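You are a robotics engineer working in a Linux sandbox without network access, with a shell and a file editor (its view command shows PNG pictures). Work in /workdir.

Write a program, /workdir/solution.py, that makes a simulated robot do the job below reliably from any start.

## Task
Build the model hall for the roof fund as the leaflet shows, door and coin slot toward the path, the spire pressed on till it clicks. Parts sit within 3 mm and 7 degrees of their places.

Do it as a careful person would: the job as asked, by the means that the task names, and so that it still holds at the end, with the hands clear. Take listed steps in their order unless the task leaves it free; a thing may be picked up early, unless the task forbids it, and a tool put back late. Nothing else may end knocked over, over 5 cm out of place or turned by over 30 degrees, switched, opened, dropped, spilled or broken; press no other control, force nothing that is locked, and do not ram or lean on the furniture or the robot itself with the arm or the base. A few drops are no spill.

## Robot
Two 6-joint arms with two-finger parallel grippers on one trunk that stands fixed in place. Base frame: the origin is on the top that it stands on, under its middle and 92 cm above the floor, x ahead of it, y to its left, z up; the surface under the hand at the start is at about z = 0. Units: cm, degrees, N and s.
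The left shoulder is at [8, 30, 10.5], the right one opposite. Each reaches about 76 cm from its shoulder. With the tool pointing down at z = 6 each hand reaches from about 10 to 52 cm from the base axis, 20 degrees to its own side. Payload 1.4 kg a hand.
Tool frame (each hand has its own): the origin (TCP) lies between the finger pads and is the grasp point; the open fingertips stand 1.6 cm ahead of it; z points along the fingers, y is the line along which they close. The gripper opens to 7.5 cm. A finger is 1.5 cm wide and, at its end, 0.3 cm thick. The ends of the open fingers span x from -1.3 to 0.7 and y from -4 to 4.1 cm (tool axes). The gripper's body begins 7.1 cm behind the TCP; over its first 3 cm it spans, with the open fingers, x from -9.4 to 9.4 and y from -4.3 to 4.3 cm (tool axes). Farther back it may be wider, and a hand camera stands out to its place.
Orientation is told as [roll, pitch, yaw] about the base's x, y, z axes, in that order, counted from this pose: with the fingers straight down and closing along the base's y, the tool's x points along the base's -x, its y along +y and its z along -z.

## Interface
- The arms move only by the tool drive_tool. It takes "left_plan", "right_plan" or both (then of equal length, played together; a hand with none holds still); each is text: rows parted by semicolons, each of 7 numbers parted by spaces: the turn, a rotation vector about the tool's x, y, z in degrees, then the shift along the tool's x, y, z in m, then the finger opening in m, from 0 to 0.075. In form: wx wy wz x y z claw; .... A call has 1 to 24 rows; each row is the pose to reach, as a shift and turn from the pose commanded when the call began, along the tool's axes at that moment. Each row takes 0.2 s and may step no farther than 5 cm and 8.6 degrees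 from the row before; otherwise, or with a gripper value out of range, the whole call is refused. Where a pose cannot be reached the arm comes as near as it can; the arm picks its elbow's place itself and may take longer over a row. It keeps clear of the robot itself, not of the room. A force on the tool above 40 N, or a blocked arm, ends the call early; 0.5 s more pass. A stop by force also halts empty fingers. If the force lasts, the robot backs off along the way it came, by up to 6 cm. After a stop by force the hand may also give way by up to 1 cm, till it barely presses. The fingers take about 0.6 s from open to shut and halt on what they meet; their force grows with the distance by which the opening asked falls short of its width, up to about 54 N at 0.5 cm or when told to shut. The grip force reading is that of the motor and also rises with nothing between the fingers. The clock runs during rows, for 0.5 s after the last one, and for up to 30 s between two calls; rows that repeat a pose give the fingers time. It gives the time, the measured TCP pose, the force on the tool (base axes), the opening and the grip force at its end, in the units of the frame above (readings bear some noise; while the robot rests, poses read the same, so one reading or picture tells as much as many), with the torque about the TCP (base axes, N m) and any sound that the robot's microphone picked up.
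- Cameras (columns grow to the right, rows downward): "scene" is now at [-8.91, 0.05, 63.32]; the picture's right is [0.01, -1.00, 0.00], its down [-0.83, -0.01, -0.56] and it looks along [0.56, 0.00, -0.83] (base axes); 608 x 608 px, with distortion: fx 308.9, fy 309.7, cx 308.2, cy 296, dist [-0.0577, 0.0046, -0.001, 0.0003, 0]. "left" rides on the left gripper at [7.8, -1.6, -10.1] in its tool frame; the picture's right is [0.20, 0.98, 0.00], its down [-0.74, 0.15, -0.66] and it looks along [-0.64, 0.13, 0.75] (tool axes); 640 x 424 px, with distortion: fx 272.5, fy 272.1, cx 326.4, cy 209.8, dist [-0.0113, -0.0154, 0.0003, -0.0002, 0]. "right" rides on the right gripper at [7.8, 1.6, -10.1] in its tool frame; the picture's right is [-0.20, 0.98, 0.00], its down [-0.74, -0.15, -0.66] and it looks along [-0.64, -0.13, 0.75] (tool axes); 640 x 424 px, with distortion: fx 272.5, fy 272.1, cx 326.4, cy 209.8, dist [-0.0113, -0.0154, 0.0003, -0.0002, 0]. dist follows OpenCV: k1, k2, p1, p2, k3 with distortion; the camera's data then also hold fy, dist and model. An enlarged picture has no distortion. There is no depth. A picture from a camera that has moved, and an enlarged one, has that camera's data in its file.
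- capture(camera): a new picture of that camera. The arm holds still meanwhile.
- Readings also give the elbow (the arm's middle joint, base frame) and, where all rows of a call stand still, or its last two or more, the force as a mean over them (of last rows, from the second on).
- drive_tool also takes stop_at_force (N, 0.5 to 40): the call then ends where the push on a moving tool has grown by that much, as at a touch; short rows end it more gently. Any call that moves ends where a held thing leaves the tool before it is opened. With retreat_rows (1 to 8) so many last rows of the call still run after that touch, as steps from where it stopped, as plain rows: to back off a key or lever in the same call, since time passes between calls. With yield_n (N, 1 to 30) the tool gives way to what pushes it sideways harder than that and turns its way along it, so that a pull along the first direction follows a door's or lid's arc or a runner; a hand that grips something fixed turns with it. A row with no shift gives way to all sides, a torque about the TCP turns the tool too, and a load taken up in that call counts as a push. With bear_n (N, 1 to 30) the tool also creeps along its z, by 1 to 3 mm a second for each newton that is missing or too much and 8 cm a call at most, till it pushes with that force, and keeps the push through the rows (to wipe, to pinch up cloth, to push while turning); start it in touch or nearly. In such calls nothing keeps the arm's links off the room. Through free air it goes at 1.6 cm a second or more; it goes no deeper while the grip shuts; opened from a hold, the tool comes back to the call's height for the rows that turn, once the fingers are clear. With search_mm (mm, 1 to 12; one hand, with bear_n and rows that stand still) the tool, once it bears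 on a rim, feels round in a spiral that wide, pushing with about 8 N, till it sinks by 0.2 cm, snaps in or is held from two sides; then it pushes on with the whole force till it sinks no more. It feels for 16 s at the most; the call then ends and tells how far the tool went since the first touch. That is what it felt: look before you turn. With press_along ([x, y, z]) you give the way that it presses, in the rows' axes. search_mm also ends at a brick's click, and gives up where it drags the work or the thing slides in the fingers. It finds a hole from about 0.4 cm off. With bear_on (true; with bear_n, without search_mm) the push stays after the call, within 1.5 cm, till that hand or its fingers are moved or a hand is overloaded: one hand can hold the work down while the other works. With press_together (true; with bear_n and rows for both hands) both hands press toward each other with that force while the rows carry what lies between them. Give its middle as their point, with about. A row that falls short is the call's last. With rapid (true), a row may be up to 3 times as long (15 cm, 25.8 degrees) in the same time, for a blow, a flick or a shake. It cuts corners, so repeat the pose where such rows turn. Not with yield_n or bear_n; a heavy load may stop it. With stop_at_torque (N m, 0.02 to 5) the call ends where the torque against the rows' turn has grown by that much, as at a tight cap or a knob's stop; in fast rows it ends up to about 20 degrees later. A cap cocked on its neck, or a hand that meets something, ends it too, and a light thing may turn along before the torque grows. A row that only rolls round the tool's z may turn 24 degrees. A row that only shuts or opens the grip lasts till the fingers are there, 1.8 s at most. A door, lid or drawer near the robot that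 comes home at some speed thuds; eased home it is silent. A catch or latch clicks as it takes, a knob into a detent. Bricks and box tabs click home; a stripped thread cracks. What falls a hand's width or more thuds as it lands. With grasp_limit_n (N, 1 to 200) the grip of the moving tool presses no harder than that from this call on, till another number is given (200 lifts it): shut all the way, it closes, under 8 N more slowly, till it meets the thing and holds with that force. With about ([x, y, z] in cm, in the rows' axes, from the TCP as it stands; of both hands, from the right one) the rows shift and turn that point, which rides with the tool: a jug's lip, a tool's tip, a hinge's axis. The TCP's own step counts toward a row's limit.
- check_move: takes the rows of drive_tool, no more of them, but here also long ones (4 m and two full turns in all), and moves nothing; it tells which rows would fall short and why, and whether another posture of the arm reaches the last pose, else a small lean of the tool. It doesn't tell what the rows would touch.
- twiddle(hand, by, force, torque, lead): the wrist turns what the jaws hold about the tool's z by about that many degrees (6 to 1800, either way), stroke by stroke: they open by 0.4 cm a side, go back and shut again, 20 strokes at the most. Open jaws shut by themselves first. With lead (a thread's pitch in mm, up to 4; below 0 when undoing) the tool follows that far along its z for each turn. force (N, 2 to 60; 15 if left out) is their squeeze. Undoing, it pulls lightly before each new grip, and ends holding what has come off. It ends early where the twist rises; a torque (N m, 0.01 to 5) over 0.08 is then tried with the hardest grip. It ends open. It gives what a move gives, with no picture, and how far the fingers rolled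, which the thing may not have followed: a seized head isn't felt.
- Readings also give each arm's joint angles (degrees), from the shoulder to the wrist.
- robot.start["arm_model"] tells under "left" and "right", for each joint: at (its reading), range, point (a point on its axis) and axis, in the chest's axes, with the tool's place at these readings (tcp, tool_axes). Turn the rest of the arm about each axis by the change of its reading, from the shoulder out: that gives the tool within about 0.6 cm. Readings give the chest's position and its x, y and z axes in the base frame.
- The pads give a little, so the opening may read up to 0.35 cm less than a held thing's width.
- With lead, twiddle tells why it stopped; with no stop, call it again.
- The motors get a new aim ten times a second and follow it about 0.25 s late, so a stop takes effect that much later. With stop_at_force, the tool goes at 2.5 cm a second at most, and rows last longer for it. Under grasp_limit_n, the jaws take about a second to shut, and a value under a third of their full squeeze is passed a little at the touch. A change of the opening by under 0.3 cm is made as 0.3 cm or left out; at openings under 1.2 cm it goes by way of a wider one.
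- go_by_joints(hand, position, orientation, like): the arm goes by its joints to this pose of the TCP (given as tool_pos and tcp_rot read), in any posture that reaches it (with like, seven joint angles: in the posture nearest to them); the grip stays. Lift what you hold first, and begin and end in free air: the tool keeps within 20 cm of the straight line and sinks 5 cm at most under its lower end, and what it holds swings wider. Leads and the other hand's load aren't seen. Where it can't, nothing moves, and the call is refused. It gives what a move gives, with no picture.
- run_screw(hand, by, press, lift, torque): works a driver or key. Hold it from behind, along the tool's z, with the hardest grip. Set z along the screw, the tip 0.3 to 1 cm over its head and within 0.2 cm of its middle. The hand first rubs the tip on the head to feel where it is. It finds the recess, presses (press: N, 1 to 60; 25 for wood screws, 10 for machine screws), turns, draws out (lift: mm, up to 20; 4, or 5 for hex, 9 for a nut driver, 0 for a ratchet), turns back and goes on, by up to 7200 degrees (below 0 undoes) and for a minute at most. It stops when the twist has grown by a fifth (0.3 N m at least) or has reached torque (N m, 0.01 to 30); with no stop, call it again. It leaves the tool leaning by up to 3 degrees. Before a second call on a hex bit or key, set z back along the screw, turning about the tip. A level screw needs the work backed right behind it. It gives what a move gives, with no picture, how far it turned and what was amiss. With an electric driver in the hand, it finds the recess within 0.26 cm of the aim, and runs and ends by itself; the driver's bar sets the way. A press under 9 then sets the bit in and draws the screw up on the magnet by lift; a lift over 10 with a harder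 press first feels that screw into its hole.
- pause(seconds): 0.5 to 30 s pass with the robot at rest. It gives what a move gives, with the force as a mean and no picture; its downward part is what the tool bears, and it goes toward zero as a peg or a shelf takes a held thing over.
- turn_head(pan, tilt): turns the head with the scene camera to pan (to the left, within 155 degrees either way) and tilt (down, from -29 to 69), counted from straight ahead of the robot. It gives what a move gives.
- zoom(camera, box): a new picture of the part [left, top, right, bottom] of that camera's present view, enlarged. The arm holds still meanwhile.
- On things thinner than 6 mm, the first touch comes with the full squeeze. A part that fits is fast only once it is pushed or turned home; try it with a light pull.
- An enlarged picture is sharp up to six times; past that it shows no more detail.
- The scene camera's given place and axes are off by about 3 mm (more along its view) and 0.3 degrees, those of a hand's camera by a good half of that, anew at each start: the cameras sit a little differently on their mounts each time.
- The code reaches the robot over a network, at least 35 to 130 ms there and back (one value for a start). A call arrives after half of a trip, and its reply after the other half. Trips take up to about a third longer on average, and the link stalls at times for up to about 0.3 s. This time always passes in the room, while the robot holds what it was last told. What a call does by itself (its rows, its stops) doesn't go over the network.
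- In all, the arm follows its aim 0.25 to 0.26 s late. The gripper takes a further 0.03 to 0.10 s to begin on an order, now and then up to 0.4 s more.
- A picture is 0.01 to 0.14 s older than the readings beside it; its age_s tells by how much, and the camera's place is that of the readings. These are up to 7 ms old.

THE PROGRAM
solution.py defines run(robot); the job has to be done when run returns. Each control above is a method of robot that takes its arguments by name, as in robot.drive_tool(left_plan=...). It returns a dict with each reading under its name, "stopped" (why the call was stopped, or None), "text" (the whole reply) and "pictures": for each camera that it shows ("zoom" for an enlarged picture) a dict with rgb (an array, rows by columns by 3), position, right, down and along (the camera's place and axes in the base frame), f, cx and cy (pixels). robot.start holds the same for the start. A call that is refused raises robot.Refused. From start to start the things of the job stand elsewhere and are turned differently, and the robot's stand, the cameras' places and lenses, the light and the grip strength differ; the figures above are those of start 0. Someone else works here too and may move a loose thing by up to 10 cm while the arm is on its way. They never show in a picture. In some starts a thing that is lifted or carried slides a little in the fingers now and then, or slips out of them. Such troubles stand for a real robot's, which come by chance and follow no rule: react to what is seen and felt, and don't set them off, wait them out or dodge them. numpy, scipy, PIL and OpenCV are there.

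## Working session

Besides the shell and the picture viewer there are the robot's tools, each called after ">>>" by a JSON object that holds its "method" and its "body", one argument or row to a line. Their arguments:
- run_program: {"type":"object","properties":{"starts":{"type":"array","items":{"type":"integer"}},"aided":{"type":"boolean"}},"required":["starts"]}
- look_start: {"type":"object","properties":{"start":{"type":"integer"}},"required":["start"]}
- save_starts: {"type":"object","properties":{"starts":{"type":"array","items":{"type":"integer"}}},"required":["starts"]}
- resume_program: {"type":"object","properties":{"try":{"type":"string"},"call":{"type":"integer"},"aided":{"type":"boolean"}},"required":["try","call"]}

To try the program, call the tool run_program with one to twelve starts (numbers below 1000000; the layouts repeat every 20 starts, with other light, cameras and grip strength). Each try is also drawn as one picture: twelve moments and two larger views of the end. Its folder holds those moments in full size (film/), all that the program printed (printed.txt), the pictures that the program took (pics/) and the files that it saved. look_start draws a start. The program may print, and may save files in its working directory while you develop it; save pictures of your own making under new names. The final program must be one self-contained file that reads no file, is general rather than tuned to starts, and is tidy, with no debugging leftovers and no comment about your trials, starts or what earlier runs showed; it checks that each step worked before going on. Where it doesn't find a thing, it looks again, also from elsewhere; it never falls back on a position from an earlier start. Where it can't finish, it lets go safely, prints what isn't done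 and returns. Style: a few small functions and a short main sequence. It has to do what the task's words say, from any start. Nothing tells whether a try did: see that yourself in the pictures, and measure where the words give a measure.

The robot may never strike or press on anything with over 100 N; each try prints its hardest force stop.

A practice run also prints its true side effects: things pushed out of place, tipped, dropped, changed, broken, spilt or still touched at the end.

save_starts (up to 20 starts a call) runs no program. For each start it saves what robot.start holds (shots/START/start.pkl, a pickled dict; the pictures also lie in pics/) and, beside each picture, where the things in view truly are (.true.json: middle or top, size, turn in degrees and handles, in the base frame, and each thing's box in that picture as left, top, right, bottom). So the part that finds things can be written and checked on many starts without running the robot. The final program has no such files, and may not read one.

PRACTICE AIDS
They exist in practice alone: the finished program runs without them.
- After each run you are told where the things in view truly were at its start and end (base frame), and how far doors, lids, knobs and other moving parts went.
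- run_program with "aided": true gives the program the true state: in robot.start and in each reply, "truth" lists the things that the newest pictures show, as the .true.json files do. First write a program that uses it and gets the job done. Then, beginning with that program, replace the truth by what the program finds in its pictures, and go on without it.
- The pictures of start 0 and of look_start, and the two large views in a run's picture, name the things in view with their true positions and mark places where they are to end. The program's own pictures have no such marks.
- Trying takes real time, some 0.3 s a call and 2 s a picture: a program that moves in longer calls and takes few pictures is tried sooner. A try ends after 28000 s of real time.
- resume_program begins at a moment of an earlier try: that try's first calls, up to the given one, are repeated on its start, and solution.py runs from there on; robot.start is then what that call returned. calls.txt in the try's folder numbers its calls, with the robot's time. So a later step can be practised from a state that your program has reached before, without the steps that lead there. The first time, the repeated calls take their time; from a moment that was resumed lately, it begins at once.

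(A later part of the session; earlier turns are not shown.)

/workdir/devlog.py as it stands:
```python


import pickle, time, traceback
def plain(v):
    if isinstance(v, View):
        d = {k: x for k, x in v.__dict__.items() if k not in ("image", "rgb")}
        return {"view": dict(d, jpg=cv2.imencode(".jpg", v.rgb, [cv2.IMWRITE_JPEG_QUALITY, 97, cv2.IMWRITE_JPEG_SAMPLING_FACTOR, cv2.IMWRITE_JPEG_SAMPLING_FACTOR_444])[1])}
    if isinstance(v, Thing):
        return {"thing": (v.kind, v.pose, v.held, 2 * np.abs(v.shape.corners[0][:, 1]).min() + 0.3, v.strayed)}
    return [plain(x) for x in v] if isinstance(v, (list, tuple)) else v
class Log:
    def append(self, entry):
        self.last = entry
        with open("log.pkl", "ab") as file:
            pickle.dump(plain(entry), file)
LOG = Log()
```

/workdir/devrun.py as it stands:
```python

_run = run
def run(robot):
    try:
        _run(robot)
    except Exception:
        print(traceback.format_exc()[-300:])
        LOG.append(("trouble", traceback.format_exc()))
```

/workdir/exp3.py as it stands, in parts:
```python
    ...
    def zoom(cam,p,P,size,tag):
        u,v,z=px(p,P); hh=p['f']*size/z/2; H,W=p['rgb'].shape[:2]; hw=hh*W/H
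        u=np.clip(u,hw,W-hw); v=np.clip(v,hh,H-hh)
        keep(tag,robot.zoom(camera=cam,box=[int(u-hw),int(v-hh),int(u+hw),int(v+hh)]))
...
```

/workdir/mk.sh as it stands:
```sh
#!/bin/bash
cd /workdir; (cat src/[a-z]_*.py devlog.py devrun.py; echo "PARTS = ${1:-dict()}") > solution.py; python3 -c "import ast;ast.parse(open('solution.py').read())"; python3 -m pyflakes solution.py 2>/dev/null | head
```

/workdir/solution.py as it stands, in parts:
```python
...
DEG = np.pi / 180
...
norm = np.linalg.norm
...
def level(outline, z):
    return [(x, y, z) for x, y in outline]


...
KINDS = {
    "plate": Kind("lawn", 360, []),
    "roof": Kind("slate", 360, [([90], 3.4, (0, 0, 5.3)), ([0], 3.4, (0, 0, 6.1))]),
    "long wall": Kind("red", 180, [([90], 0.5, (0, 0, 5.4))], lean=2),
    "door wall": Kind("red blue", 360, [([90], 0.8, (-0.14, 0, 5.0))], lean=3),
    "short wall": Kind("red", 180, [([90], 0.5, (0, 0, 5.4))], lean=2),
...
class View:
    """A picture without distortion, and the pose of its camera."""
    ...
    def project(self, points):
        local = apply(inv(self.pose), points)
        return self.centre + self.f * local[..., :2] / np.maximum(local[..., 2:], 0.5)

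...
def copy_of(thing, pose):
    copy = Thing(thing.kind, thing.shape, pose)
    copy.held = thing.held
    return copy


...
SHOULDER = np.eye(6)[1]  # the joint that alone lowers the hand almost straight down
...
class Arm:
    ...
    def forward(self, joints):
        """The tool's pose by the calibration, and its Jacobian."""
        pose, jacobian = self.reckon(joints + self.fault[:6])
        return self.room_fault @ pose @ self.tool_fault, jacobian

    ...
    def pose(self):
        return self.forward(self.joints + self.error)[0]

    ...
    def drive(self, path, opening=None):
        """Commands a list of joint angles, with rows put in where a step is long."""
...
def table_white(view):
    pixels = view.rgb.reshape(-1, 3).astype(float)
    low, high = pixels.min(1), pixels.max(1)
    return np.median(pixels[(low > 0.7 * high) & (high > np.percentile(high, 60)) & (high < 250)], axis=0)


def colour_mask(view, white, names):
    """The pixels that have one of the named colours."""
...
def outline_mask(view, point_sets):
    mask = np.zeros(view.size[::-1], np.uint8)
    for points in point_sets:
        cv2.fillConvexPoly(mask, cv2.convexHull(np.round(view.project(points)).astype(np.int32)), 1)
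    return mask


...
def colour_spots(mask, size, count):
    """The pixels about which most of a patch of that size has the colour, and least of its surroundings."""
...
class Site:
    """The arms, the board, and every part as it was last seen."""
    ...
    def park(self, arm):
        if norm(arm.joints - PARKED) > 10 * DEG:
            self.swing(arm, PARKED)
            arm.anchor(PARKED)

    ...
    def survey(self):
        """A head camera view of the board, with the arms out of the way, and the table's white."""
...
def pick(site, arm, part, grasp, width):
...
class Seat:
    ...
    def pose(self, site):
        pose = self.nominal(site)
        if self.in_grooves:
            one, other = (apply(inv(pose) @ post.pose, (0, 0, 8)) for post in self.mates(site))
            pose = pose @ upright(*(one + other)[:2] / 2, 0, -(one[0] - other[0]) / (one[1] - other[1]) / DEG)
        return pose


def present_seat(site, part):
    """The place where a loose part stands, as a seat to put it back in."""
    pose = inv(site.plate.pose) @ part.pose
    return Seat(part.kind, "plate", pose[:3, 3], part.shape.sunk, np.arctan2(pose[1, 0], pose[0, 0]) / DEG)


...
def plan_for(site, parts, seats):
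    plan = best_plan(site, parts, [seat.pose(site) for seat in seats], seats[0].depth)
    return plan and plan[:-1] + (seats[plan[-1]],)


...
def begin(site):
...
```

View /workdir/runs/016_start43/film.png

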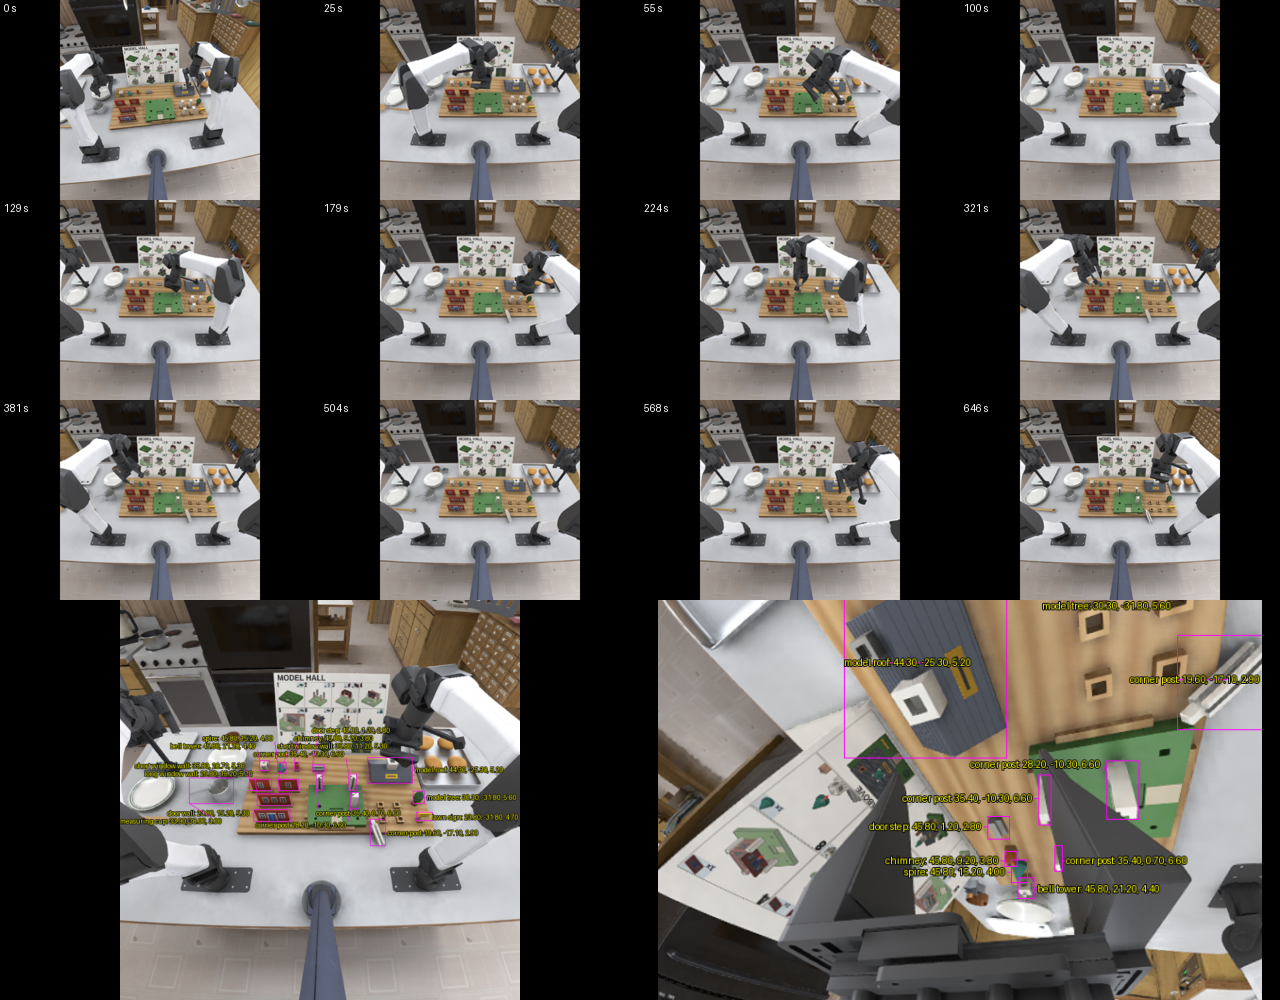

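```bash
cd /workdir; cp -r src src_016
cat > exp8.py <<'EOF'

def run(robot):
    site = Site(robot)
    rng = np.random.default_rng(int(robot.start["pictures"]["scene"]["rgb"].sum()))
    begin(site)
    last = View(robot.capture(camera="scene")["pictures"]["scene"])
    LOG.append(("wide", "none", last))
    for kind in ["post", rng.choice(["short wall", "long wall", "door wall"]), "step", "chimney", "tower", "spire", "sign", "tree"]:
        try:
            parts = [p for p in site.loose if p.kind == kind]
            part = parts[rng.integers(len(parts))]
            _, part, arm, grasp, width, seat = plan_for(site, [part], [present_seat(site, part)])
            pick(site, arm, part, grasp, width)
            h = rng.uniform(1.5, 7)
            up = arm.command - SHOULDER * h / -arm.forward(arm.joints)[1][2, 1]
            arm.drive([up])
            site.loose.remove(part); arm.part = None
            with contextlib.suppress(Trouble):
                arm.drive([up - SHOULDER * 8 * DEG], width + 1.5)
        except Exception as e:
            LOG.append(("trouble", kind + str(e)))
            continue
        site.park(arm)
        wide = View(robot.capture(camera="scene")["pictures"]["scene"])
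        mask = (norm(wide.image - last.image, axis=2) > 25) * colour_mask(wide, table_white(wide), KINDS[kind].colour)
        mask = mask * outline_mask(wide, [level(1.4 * site.board - 0.4 * site.board.mean(0), 2)])
        spots = colour_spots(mask.astype(np.float32), 14, 1) or [wide.project(part.pose[:3, 3])]
        x, y = np.clip(spots[0] - 50, 0, 507).astype(int).tolist()
        LOG.append(("wide", kind, wide, View(robot.zoom(camera="scene", box=[x, y, x + 100, y + 100])["pictures"]["zoom"]), h, [copy_of(t, t.pose) for t in site.standing], site.board))
        last = wide
    LOG.append(("survey", site.survey()[0], [copy_of(t, t.pose) for t in site.standing]))
EOF
(cat src/[a-z]_*.py devlog.py exp8.py; echo "PARTS = {}") > solution.py; python3 -m pyflakes solution.py
```

```text
python3.13: No module named pyflakes
```

>>> {"method": "run_program", "body": {
  "starts": [0,1,2,4,6,7,9,11]
}}

```text
start 0: the program ran to its end; ended at 320 s after 210 calls; force stops 0; side effects: none; picture: runs/017_start0/film.png
truly, at the start (base frame, cm): corner post middle [23.8, -9.8, 6.0], turned -90.0 degrees; corner post middle [23.8, -15.3, 6.0], turned -90.0 degrees; corner post middle [29.3, -9.8, 6.0], turned -90.0 degrees; corner post middle [29.3, -15.3, 6.0], turned -90.0 degrees; door wall middle [23.8, 25.2, 5.3], turned -90.0 degrees; long window wall middle [29.8, 25.2, 5.3], turned -90.0 degrees; short window wall middle [35.8, 21.2, 5.3], turned -90.0 degrees; short window wall middle [35.8, 30.7, 5.3], turned -90.0 degrees; model roof middle [44.3, -15.3, 5.2], turned -90.0 degrees; bell tower middle [45.8, 31.2, 4.4], turned -90.0 degrees; chimney middle [45.8, 19.2, 3.8], turned -90.0 degrees; door step middle [45.8, 11.2,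 2.8], turned -90.0 degrees; lawn sign middle [23.8, -21.8, 4.7], turned -90.0 degrees; model tree middle [30.3, -21.8, 5.6], turned -90.0 degrees; spire middle [45.8, 25.2, 4.0], turned -90.0 degrees; dinner bun middle [49.0, -34.5, 2.2]
truly, at the end (base frame, cm): corner post middle [23.8, -9.8, 6.0], turned -90.0 degrees; corner post middle [13.3, -6.9, 0.9], turned -23.0 degrees; corner post middle [29.3, -9.8, 6.0], turned -90.0 degrees; corner post middle [29.3, -15.3, 6.0], turned -90.0 degrees; door wall middle [24.8, 25.0, 3.3], turned -85.0 degrees; long window wall middle [29.8, 25.2, 5.3], turned -90.0 degrees; short window wall middle [35.8, 21.2, 5.3], turned -90.0 degrees; short window wall middle [35.8, 30.7, 5.3], turned -90.0 degrees; model roof middle [44.3, -15.3, 5.2], turned -90.0 degrees; bell tower middle [42.9, 34.1, 3.3], turned -155.0 degrees; chimney middle [43.7, 17.9, 3.3], turned -53.0 degrees; door step middle [46.1, 11.1, 2.8], turned -91.0 degrees; lawn sign middle [18.8, -16.7, 1.9], turned 57.0 degrees; model tree middle [29.4, -22.4, 6.3], turned -96.0 degrees; spire middle [46.2, 25.2, 4.0], turned -90.0 degrees; measuring cup middle [33.9, 48.0, 3.0], turned 110.0 degrees

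start 1: the program ran to its end; ended at 314 s after 196 calls; force stops 0; side effects: none; picture: runs/017_start1/film.png
truly, at the start (base frame, cm): corner post middle [23.8, -19.8, 6.0], turned -90.0 degrees; corner post middle [23.8, -25.3, 6.0], turned -90.0 degrees; corner post middle [29.3, -19.8, 6.0], turned -90.0 degrees; corner post middle [29.3, -25.3, 6.0], turned -90.0 degrees; door wall middle [23.8, 15.2, 5.3], turned -90.0 degrees; long window wall middle [29.8, 15.2, 5.3], turned -90.0 degrees; short window wall middle [35.8, 11.2, 5.3], turned -90.0 degrees; short window wall middle [35.8, 20.7, 5.3], turned -90.0 degrees; model roof middle [44.3, -25.3, 5.2], turned -90.0 degrees; bell tower middle [45.8, 21.2, 4.4], turned -90.0 degrees; chimney middle [45.8, 9.2, 3.8], turned -90.0 degrees; door step middle [45.8, 1.2, 2.8], turned -90.0 degrees; lawn sign middle [23.8, -31.8, 4.7], turned -90.0 degrees; model tree middle [30.3, -31.8, 5.6], turned -90.0 degrees; spire middle [45.8, 15.2, 4.0], turned -90.0 degrees; measuring cup middle [33.9, 38.0, 3.0], turned 110.0 degrees
truly, at the end (base frame, cm): corner post middle [23.8, -19.8, 6.0], turned -91.0 degrees; corner post middle [23.5, -25.4, 6.1], turned -90.0 degrees; corner post middle [29.3, -19.8, 6.0], turned -90.0 degrees; corner post middle [26.1, -24.1, 4.2], turned -136.0 degrees; door wall middle [21.2, 13.9, 2.8], turned -89.0 degrees; long window wall middle [29.8, 15.2, 5.3], turned -90.0 degrees; short window wall middle [35.8, 11.2, 5.3], turned -90.0 degrees; short window wall middle [35.8, 20.7, 5.3], turned -90.0 degrees; model roof middle [44.3, -25.3, 5.2], turned -90.0 degrees; bell tower middle [40.3, 20.4, 3.3], turned 177.0 degrees; chimney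 middle [42.6, 8.9, 2.8], turned -44.0 degrees; door step middle [40.2, -6.5, 2.8], turned -92.0 degrees; lawn sign middle [26.5, -32.1, 3.2], turned -87.0 degrees; spire middle [46.3, 15.0, 4.0], turned -91.0 degrees; measuring cup middle [33.9, 38.0, 3.0], turned 110.0 degrees; dinner bun middle [49.0, -44.5, 2.2]

start 2: the program ran to its end; ended at 325 s after 209 calls; force stops 0; side effects: none; picture: runs/017_start2/film.png
truly, at the start (base frame, cm): corner post middle [23.8, -9.8, 6.0], turned -90.0 degrees; corner post middle [23.8, -15.3, 6.0], turned -90.0 degrees; corner post middle [29.3, -9.8, 6.0], turned -90.0 degrees; corner post middle [29.3, -15.3, 6.0], turned -90.0 degrees; door wall middle [23.8, 25.2, 5.3], turned -90.0 degrees; long window wall middle [29.8, 25.2, 5.3], turned -90.0 degrees; short window wall middle [35.8, 21.2, 5.3], turned -90.0 degrees; short window wall middle [35.8, 30.7, 5.3], turned -90.0 degrees; model roof middle [44.3, -15.3, 5.2], turned -90.0 degrees; bell tower middle [45.8, 31.2, 4.4], turned -90.0 degrees; chimney middle [45.8, 19.2, 3.8], turned -90.0 degrees; door step middle [45.8, 11.2, 2.8], turned -90.0 degrees; lawn sign middle [23.8, -21.8, 4.7], turned -90.0 degrees; model tree middle [30.3, -21.8, 5.6], turned -90.0 degrees; spire middle [45.8, 25.2, 4.0], turned -90.0 degrees; dinner bun middle [49.0, -34.5, 2.2]
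truly, at the end (base frame, cm): corner post middle [23.7, -9.6, 6.1], turned -90.0 degrees; corner post middle [23.8, -15.3, 6.0], turned -89.0 degrees; corner post middle [25.7, -11.4, 4.1], turned -60.0 degrees; corner post middle [29.3, -15.3, 6.0], turned -90.0 degrees; door wall middle [23.3, 25.2, 5.2], turned -90.0 degrees; long window wall middle [28.6, 24.5, 3.2], turned -104.0 degrees; short window wall middle [35.8, 21.2, 5.3], turned -90.0 degrees; short window wall middle [35.8, 30.7, 5.3], turned -90.0 degrees; model roof middle [44.3, -15.3, 5.2], turned -90.0 degrees; bell tower middle [43.0, 33.4, 3.5], turned 172.0 degrees; chimney middle [45.8, 19.2, 3.8], turned -90.0 degrees; door step middle [46.3, 11.0, 2.8], turned -92.0 degrees; lawn sign middle [12.9, -22.6, 0.4], turned -83.0 degrees; model tree middle [35.2, -30.1, 1.5], turned -133.0 degrees; spire middle [46.2, 25.1, 4.0], turned -88.0 degrees; measuring cup middle [33.9, 48.0, 3.0], turned 110.0 degrees

start 4: the program ran to its end; ended at 352 s after 219 calls; force stops 0; side effects: none; picture: runs/017_start4/film.png
truly, at the start (base frame, cm): corner post middle [23.8, -4.8, 6.0], turned -90.0 degrees; corner post middle [23.8, -10.3, 6.0], turned -90.0 degrees; corner post middle [29.3, -4.8, 6.0], turned -90.0 degrees; corner post middle [29.3, -10.3, 6.0], turned -90.0 degrees; door wall middle [23.8, 30.2, 5.3], turned -90.0 degrees; long window wall middle [29.8, 30.2, 5.3], turned -90.0 degrees; short window wall middle [35.8, 26.2, 5.3], turned -90.0 degrees; short window wall middle [35.8, 35.7, 5.3], turned -90.0 degrees; model roof middle [44.3, -10.3, 5.2], turned -90.0 degrees; bell tower middle [45.8, 36.2, 4.4], turned -90.0 degrees; chimney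 middle [45.8, 24.2, 3.8], turned -90.0 degrees; door step middle [45.8, 16.2, 2.8], turned -90.0 degrees; lawn sign middle [23.8, -16.8, 4.7], turned -90.0 degrees; model tree middle [30.3, -16.8, 5.6], turned -90.0 degrees; spire middle [45.8, 30.2, 4.0], turned -90.0 degrees; dinner bun middle [49.0, -29.5, 2.2]
truly, at the end (base frame, cm): corner post middle [15.2, -3.9, 0.9], turned -82.0 degrees; corner post middle [23.8, -10.3, 6.0], turned -90.0 degrees; corner post middle [29.3, -4.8, 6.0], turned -90.0 degrees; corner post middle [29.3, -10.3, 6.0], turned -90.0 degrees; door wall middle [18.3, 30.4, 1.7], turned -88.0 degrees; long window wall middle [29.8, 30.2, 5.3], turned -90.0 degrees; short window wall middle [35.8, 26.2, 5.3], turned -90.0 degrees; short window wall middle [35.8, 35.7, 5.3], turned -90.0 degrees; model roof middle [44.3, -10.3, 5.2], turned -90.0 degrees; bell tower middle [43.2, 38.6, 3.5], turned 156.0 degrees; chimney middle [43.5, 24.3, 3.2], turned -53.0 degrees; door step middle [47.6, 15.9, 2.8], turned -65.0 degrees; lawn sign middle [12.3, -17.5, 0.4], turned -79.0 degrees; model tree middle [36.8, -24.0, 1.7], turned 162.0 degrees; spire middle [46.8, 30.2, 4.0], turned -90.0 degrees; measuring cup middle [33.9, 53.0, 3.0], turned 110.0 degrees

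start 6: the program ran to its end; ended at 299 s after 197 calls; force stops 0; side effects: none; picture: runs/017_start6/film.png
truly, at the start (base frame, cm): corner post middle [23.8, -9.8, 6.0], turned -90.0 degrees; corner post middle [23.8, -15.3, 6.0], turned -90.0 degrees; corner post middle [29.3, -9.8, 6.0], turned -90.0 degrees; corner post middle [29.3, -15.3, 6.0], turned -90.0 degrees; door wall middle [23.8, 25.2, 5.3], turned -90.0 degrees; long window wall middle [29.8, 25.2, 5.3], turned -90.0 degrees; short window wall middle [35.8, 21.2, 5.3], turned -90.0 degrees; short window wall middle [35.8, 30.7, 5.3], turned -90.0 degrees; model roof middle [44.3, -15.3, 5.2], turned -90.0 degrees; bell tower middle [45.8, 31.2, 4.4], turned -90.0 degrees; chimney middle [45.8, 19.2, 3.8], turned -90.0 degrees; door step middle [45.8, 11.2, 2.8], turned -90.0 degrees; lawn sign middle [23.8, -21.8, 4.7], turned -90.0 degrees; model tree middle [30.3, -21.8, 5.6], turned -90.0 degrees; spire middle [45.8, 25.2, 4.0], turned -90.0 degrees; dinner bun middle [49.0, -34.5, 2.2]
truly, at the end (base frame, cm): corner post middle [23.8, -9.8, 6.0], turned -90.0 degrees; corner post middle [23.8, -15.3, 6.0], turned -90.0 degrees; corner post middle [29.3, -9.8, 6.0], turned -90.0 degrees; corner post middle [26.2, -17.2, 3.8], turned 25.0 degrees; door wall middle [23.4, 25.2, 5.2], turned -90.0 degrees; long window wall middle [28.4, 24.1, 3.2], turned -101.0 degrees; short window wall middle [35.8, 21.2, 5.3], turned -90.0 degrees; short window wall middle [35.8, 30.7, 5.3], turned -90.0 degrees; model roof middle [44.3, -15.3, 5.2], turned -90.0 degrees; bell tower middle [42.7, 31.2, 3.5], turned -90.0 degrees; chimney middle [43.8, 16.4, 2.8],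 turned 87.0 degrees; door step middle [46.3, 11.0, 2.8], turned -92.0 degrees; lawn sign middle [19.7, -21.8, 2.4], turned -51.0 degrees; spire middle [49.9, 19.9, 4.0], turned -91.0 degrees; measuring cup middle [33.9, 48.0, 3.0], turned 110.0 degrees; dinner bun middle [49.1, -44.1, 2.4]

start 7: the program ran to its end; ended at 340 s after 213 calls; force stops 0; side effects: none; picture: runs/017_start7/film.png
truly, at the start (base frame, cm): corner post middle [23.8, -9.8, 6.0], turned -90.0 degrees; corner post middle [23.8, -15.3, 6.0], turned -90.0 degrees; corner post middle [29.3, -9.8, 6.0], turned -90.0 degrees; corner post middle [29.3, -15.3, 6.0], turned -90.0 degrees; door wall middle [23.8, 25.2, 5.3], turned -90.0 degrees; long window wall middle [29.8, 25.2, 5.3], turned -90.0 degrees; short window wall middle [35.8, 21.2, 5.3], turned -90.0 degrees; short window wall middle [35.8, 30.7, 5.3], turned -90.0 degrees; model roof middle [44.3, -15.3, 5.2], turned -90.0 degrees; bell tower middle [45.8, 31.2, 4.4], turned -90.0 degrees; chimney middle [45.8, 19.2, 3.8], turned -90.0 degrees; door step middle [45.8, 11.2, 2.8], turned -90.0 degrees; lawn sign middle [23.8, -21.8, 4.7], turned -90.0 degrees; model tree middle [30.3, -21.8, 5.6], turned -90.0 degrees; spire middle [45.8, 25.2, 4.0], turned -90.0 degrees; dinner bun middle [49.0, -34.5, 2.2]
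truly, at the end (base frame, cm): corner post middle [23.8, -9.8, 6.0], turned -90.0 degrees; corner post middle [23.8, -15.3, 6.0], turned -89.0 degrees; corner post middle [29.3, -9.8, 6.0], turned -90.0 degrees; corner post middle [27.1, -19.6, 2.9], turned 94.0 degrees; door wall middle [21.6, 24.7, 2.9], turned -82.0 degrees; long window wall middle [29.8, 25.2, 5.3], turned -90.0 degrees; short window wall middle [35.8, 21.2, 5.3], turned -90.0 degrees; short window wall middle [35.8, 30.7, 5.3], turned -90.0 degrees; model roof middle [44.3, -15.3, 5.2], turned -90.0 degrees; bell tower middle [43.2, 33.7, 3.6], turned 90.0 degrees; chimney middle [42.9, 17.7, 2.8], turned -51.0 degrees; door step middle [45.8, 11.1, 2.8], turned -93.0 degrees; lawn sign middle [13.6, -27.0, 0.4], turned -7.0 degrees; model tree middle [36.7, -33.9, 1.8], turned -47.0 degrees; spire middle [47.0, 25.2, 4.0], turned -88.0 degrees; measuring cup middle [33.9, 48.0, 3.0], turned 110.0 degrees

start 9: the program ran to its end; ended at 327 s after 208 calls; force stops 0; side effects: none; picture: runs/017_start9/film.png
truly, at the start (base frame, cm): corner post middle [18.8, -4.8, 6.0], turned -90.0 degrees; corner post middle [18.8, -10.3, 6.0], turned -90.0 degrees; corner post middle [24.3, -4.8, 6.0], turned -90.0 degrees; corner post middle [24.3, -10.3, 6.0], turned -90.0 degrees; door wall middle [18.8, 30.2, 5.3], turned -90.0 degrees; long window wall middle [24.8, 30.2, 5.3], turned -90.0 degrees; short window wall middle [30.8, 26.2, 5.3], turned -90.0 degrees; short window wall middle [30.8, 35.7, 5.3], turned -90.0 degrees; model roof middle [39.3, -10.3, 5.2], turned -90.0 degrees; bell tower middle [40.8, 36.2, 4.4], turned -90.0 degrees; chimney middle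 [40.8, 24.2, 3.8], turned -90.0 degrees; door step middle [40.8, 16.2, 2.8], turned -90.0 degrees; lawn sign middle [18.8, -16.8, 4.7], turned -90.0 degrees; model tree middle [25.3, -16.8, 5.6], turned -90.0 degrees; spire middle [40.8, 30.2, 4.0], turned -90.0 degrees; dinner bun middle [44.0, -29.5, 2.2]
truly, at the end (base frame, cm): corner post middle [9.2, -3.1, 0.9], turned 21.0 degrees; corner post middle [18.8, -10.3, 6.0], turned -90.0 degrees; corner post middle [24.3, -4.8, 6.0], turned -90.0 degrees; corner post middle [24.3, -10.3, 6.0], turned -90.0 degrees; door wall middle [18.8, 30.2, 5.3], turned -90.0 degrees; long window wall middle [23.8, 30.5, 3.1], turned -87.0 degrees; short window wall middle [30.8, 26.2, 5.3], turned -90.0 degrees; short window wall middle [30.8, 35.7, 5.3], turned -90.0 degrees; model roof middle [39.3, -10.3, 5.2], turned -90.0 degrees; bell tower middle [37.9, 38.7, 3.5], turned -159.0 degrees; chimney middle [37.9, 23.7, 2.8], turned -25.0 degrees; door step middle [42.8, 16.2, 2.8], turned -60.0 degrees; lawn sign middle [12.8, -16.3, 0.4], turned -31.0 degrees; model tree middle [24.1, -17.3, 6.3], turned -88.0 degrees; spire middle [42.7, 30.4, 4.0], turned -82.0 degrees; dinner bun middle [44.1, -39.1, 2.4]

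start 11: the program ran to its end; ended at 356 s after 216 calls; force stops 0; side effects: none; picture: runs/017_start11/film.png
truly, at the start (base frame, cm): corner post middle [18.8, 0.2, 6.0], turned -90.0 degrees; corner post middle [18.8, -5.3, 6.0], turned -90.0 degrees; corner post middle [24.3, 0.2, 6.0], turned -90.0 degrees; corner post middle [24.3, -5.3, 6.0], turned -90.0 degrees; door wall middle [18.8, 35.2, 5.3], turned -90.0 degrees; long window wall middle [24.8, 35.2, 5.3], turned -90.0 degrees; short window wall middle [30.8, 31.2, 5.3], turned -90.0 degrees; short window wall middle [30.8, 40.7, 5.3], turned -90.0 degrees; model roof middle [39.3, -5.3, 5.2], turned -90.0 degrees; bell tower middle [40.8, 41.2, 4.4], turned -90.0 degrees; chimney middle [40.8, 29.2, 3.8], turned -90.0 degrees; door step middle [40.8, 21.2, 2.8], turned -90.0 degrees; lawn sign middle [18.8, -11.8, 4.7], turned -90.0 degrees; model tree middle [25.3, -11.8, 5.6], turned -90.0 degrees; spire middle [40.8, 35.2, 4.0], turned -90.0 degrees; dinner bun middle [44.1, -34.1, 2.4]
truly, at the end (base frame, cm): corner post middle [18.8, 0.2, 6.0], turned -90.0 degrees; corner post middle [13.9, -11.2, 2.6], turned 0.0 degrees; corner post middle [24.3, 0.2, 6.0], turned -90.0 degrees; corner post middle [24.3, -5.3, 6.0], turned -90.0 degrees; door wall middle [18.8, 35.2, 5.3], turned -90.0 degrees; long window wall middle [24.8, 35.2, 5.3], turned -90.0 degrees; short window wall middle [30.8, 31.2, 5.3], turned -90.0 degrees; short window wall middle [26.5, 44.3, 2.3], turned -101.0 degrees; model roof middle [39.3, -5.3, 5.2], turned -90.0 degrees; bell tower middle [43.5, 37.1, 3.3], turned 149.0 degrees; chimney middle [38.3, 26.7, 2.8], turned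 47.0 degrees; door step middle [42.0, 20.9, 2.8], turned -72.0 degrees; lawn sign middle [17.7, -20.7, 0.4], turned 67.0 degrees; model tree middle [29.8, -20.6, 1.5], turned 4.0 degrees; spire middle [38.1, 32.5, 3.0], turned -50.0 degrees; dinner bun middle [44.1, -34.1, 2.4]
```

```bash
cd /workdir && ./mk.sh && wc -l src/*.py && ls
```

```text
   58 src/a_base.py
   98 src/b_shape.py
  109 src/c_parts.py
  242 src/d_vision.py
  272 src/e_arm.py
  137 src/f_find.py
  282 src/g_site.py
   72 src/h_work.py
  213 src/i_place.py
  143 src/j_main.py
 1626 total
an1.py
an2.py
an4.py
an5.py
an6.py
an7.py
an8.py
an9.py
b2.py
b3.py
b4.py
b5.py
bundle.py
dev.py
devlog.py
devrun.py
e1.py
e2.py
e3.py
e4.py
e5.py
e6.py
ed.py
errs.pkl
errs14.pkl
exp2.py
exp3.py
exp4.py
exp5.py
exp6.py
exp7.py
exp8.py
fing.py
fitk.py
kin.py
meas.py
mk.sh
mont.py
o1.txt
o2.txt
pics
poses.pkl
rect.py
rl.py
runs
shots
sm.py
solution.py
src
src_014
src_015
src_016
start0
surveys.pkl
t1.py
t10.py
t11.py
t12.py
t2.py
t3.py
t4.py
t5.py
t6.py
t7.py
t8.py
t9.py
tab.py
tfind.py
tplan.py
v.py
```

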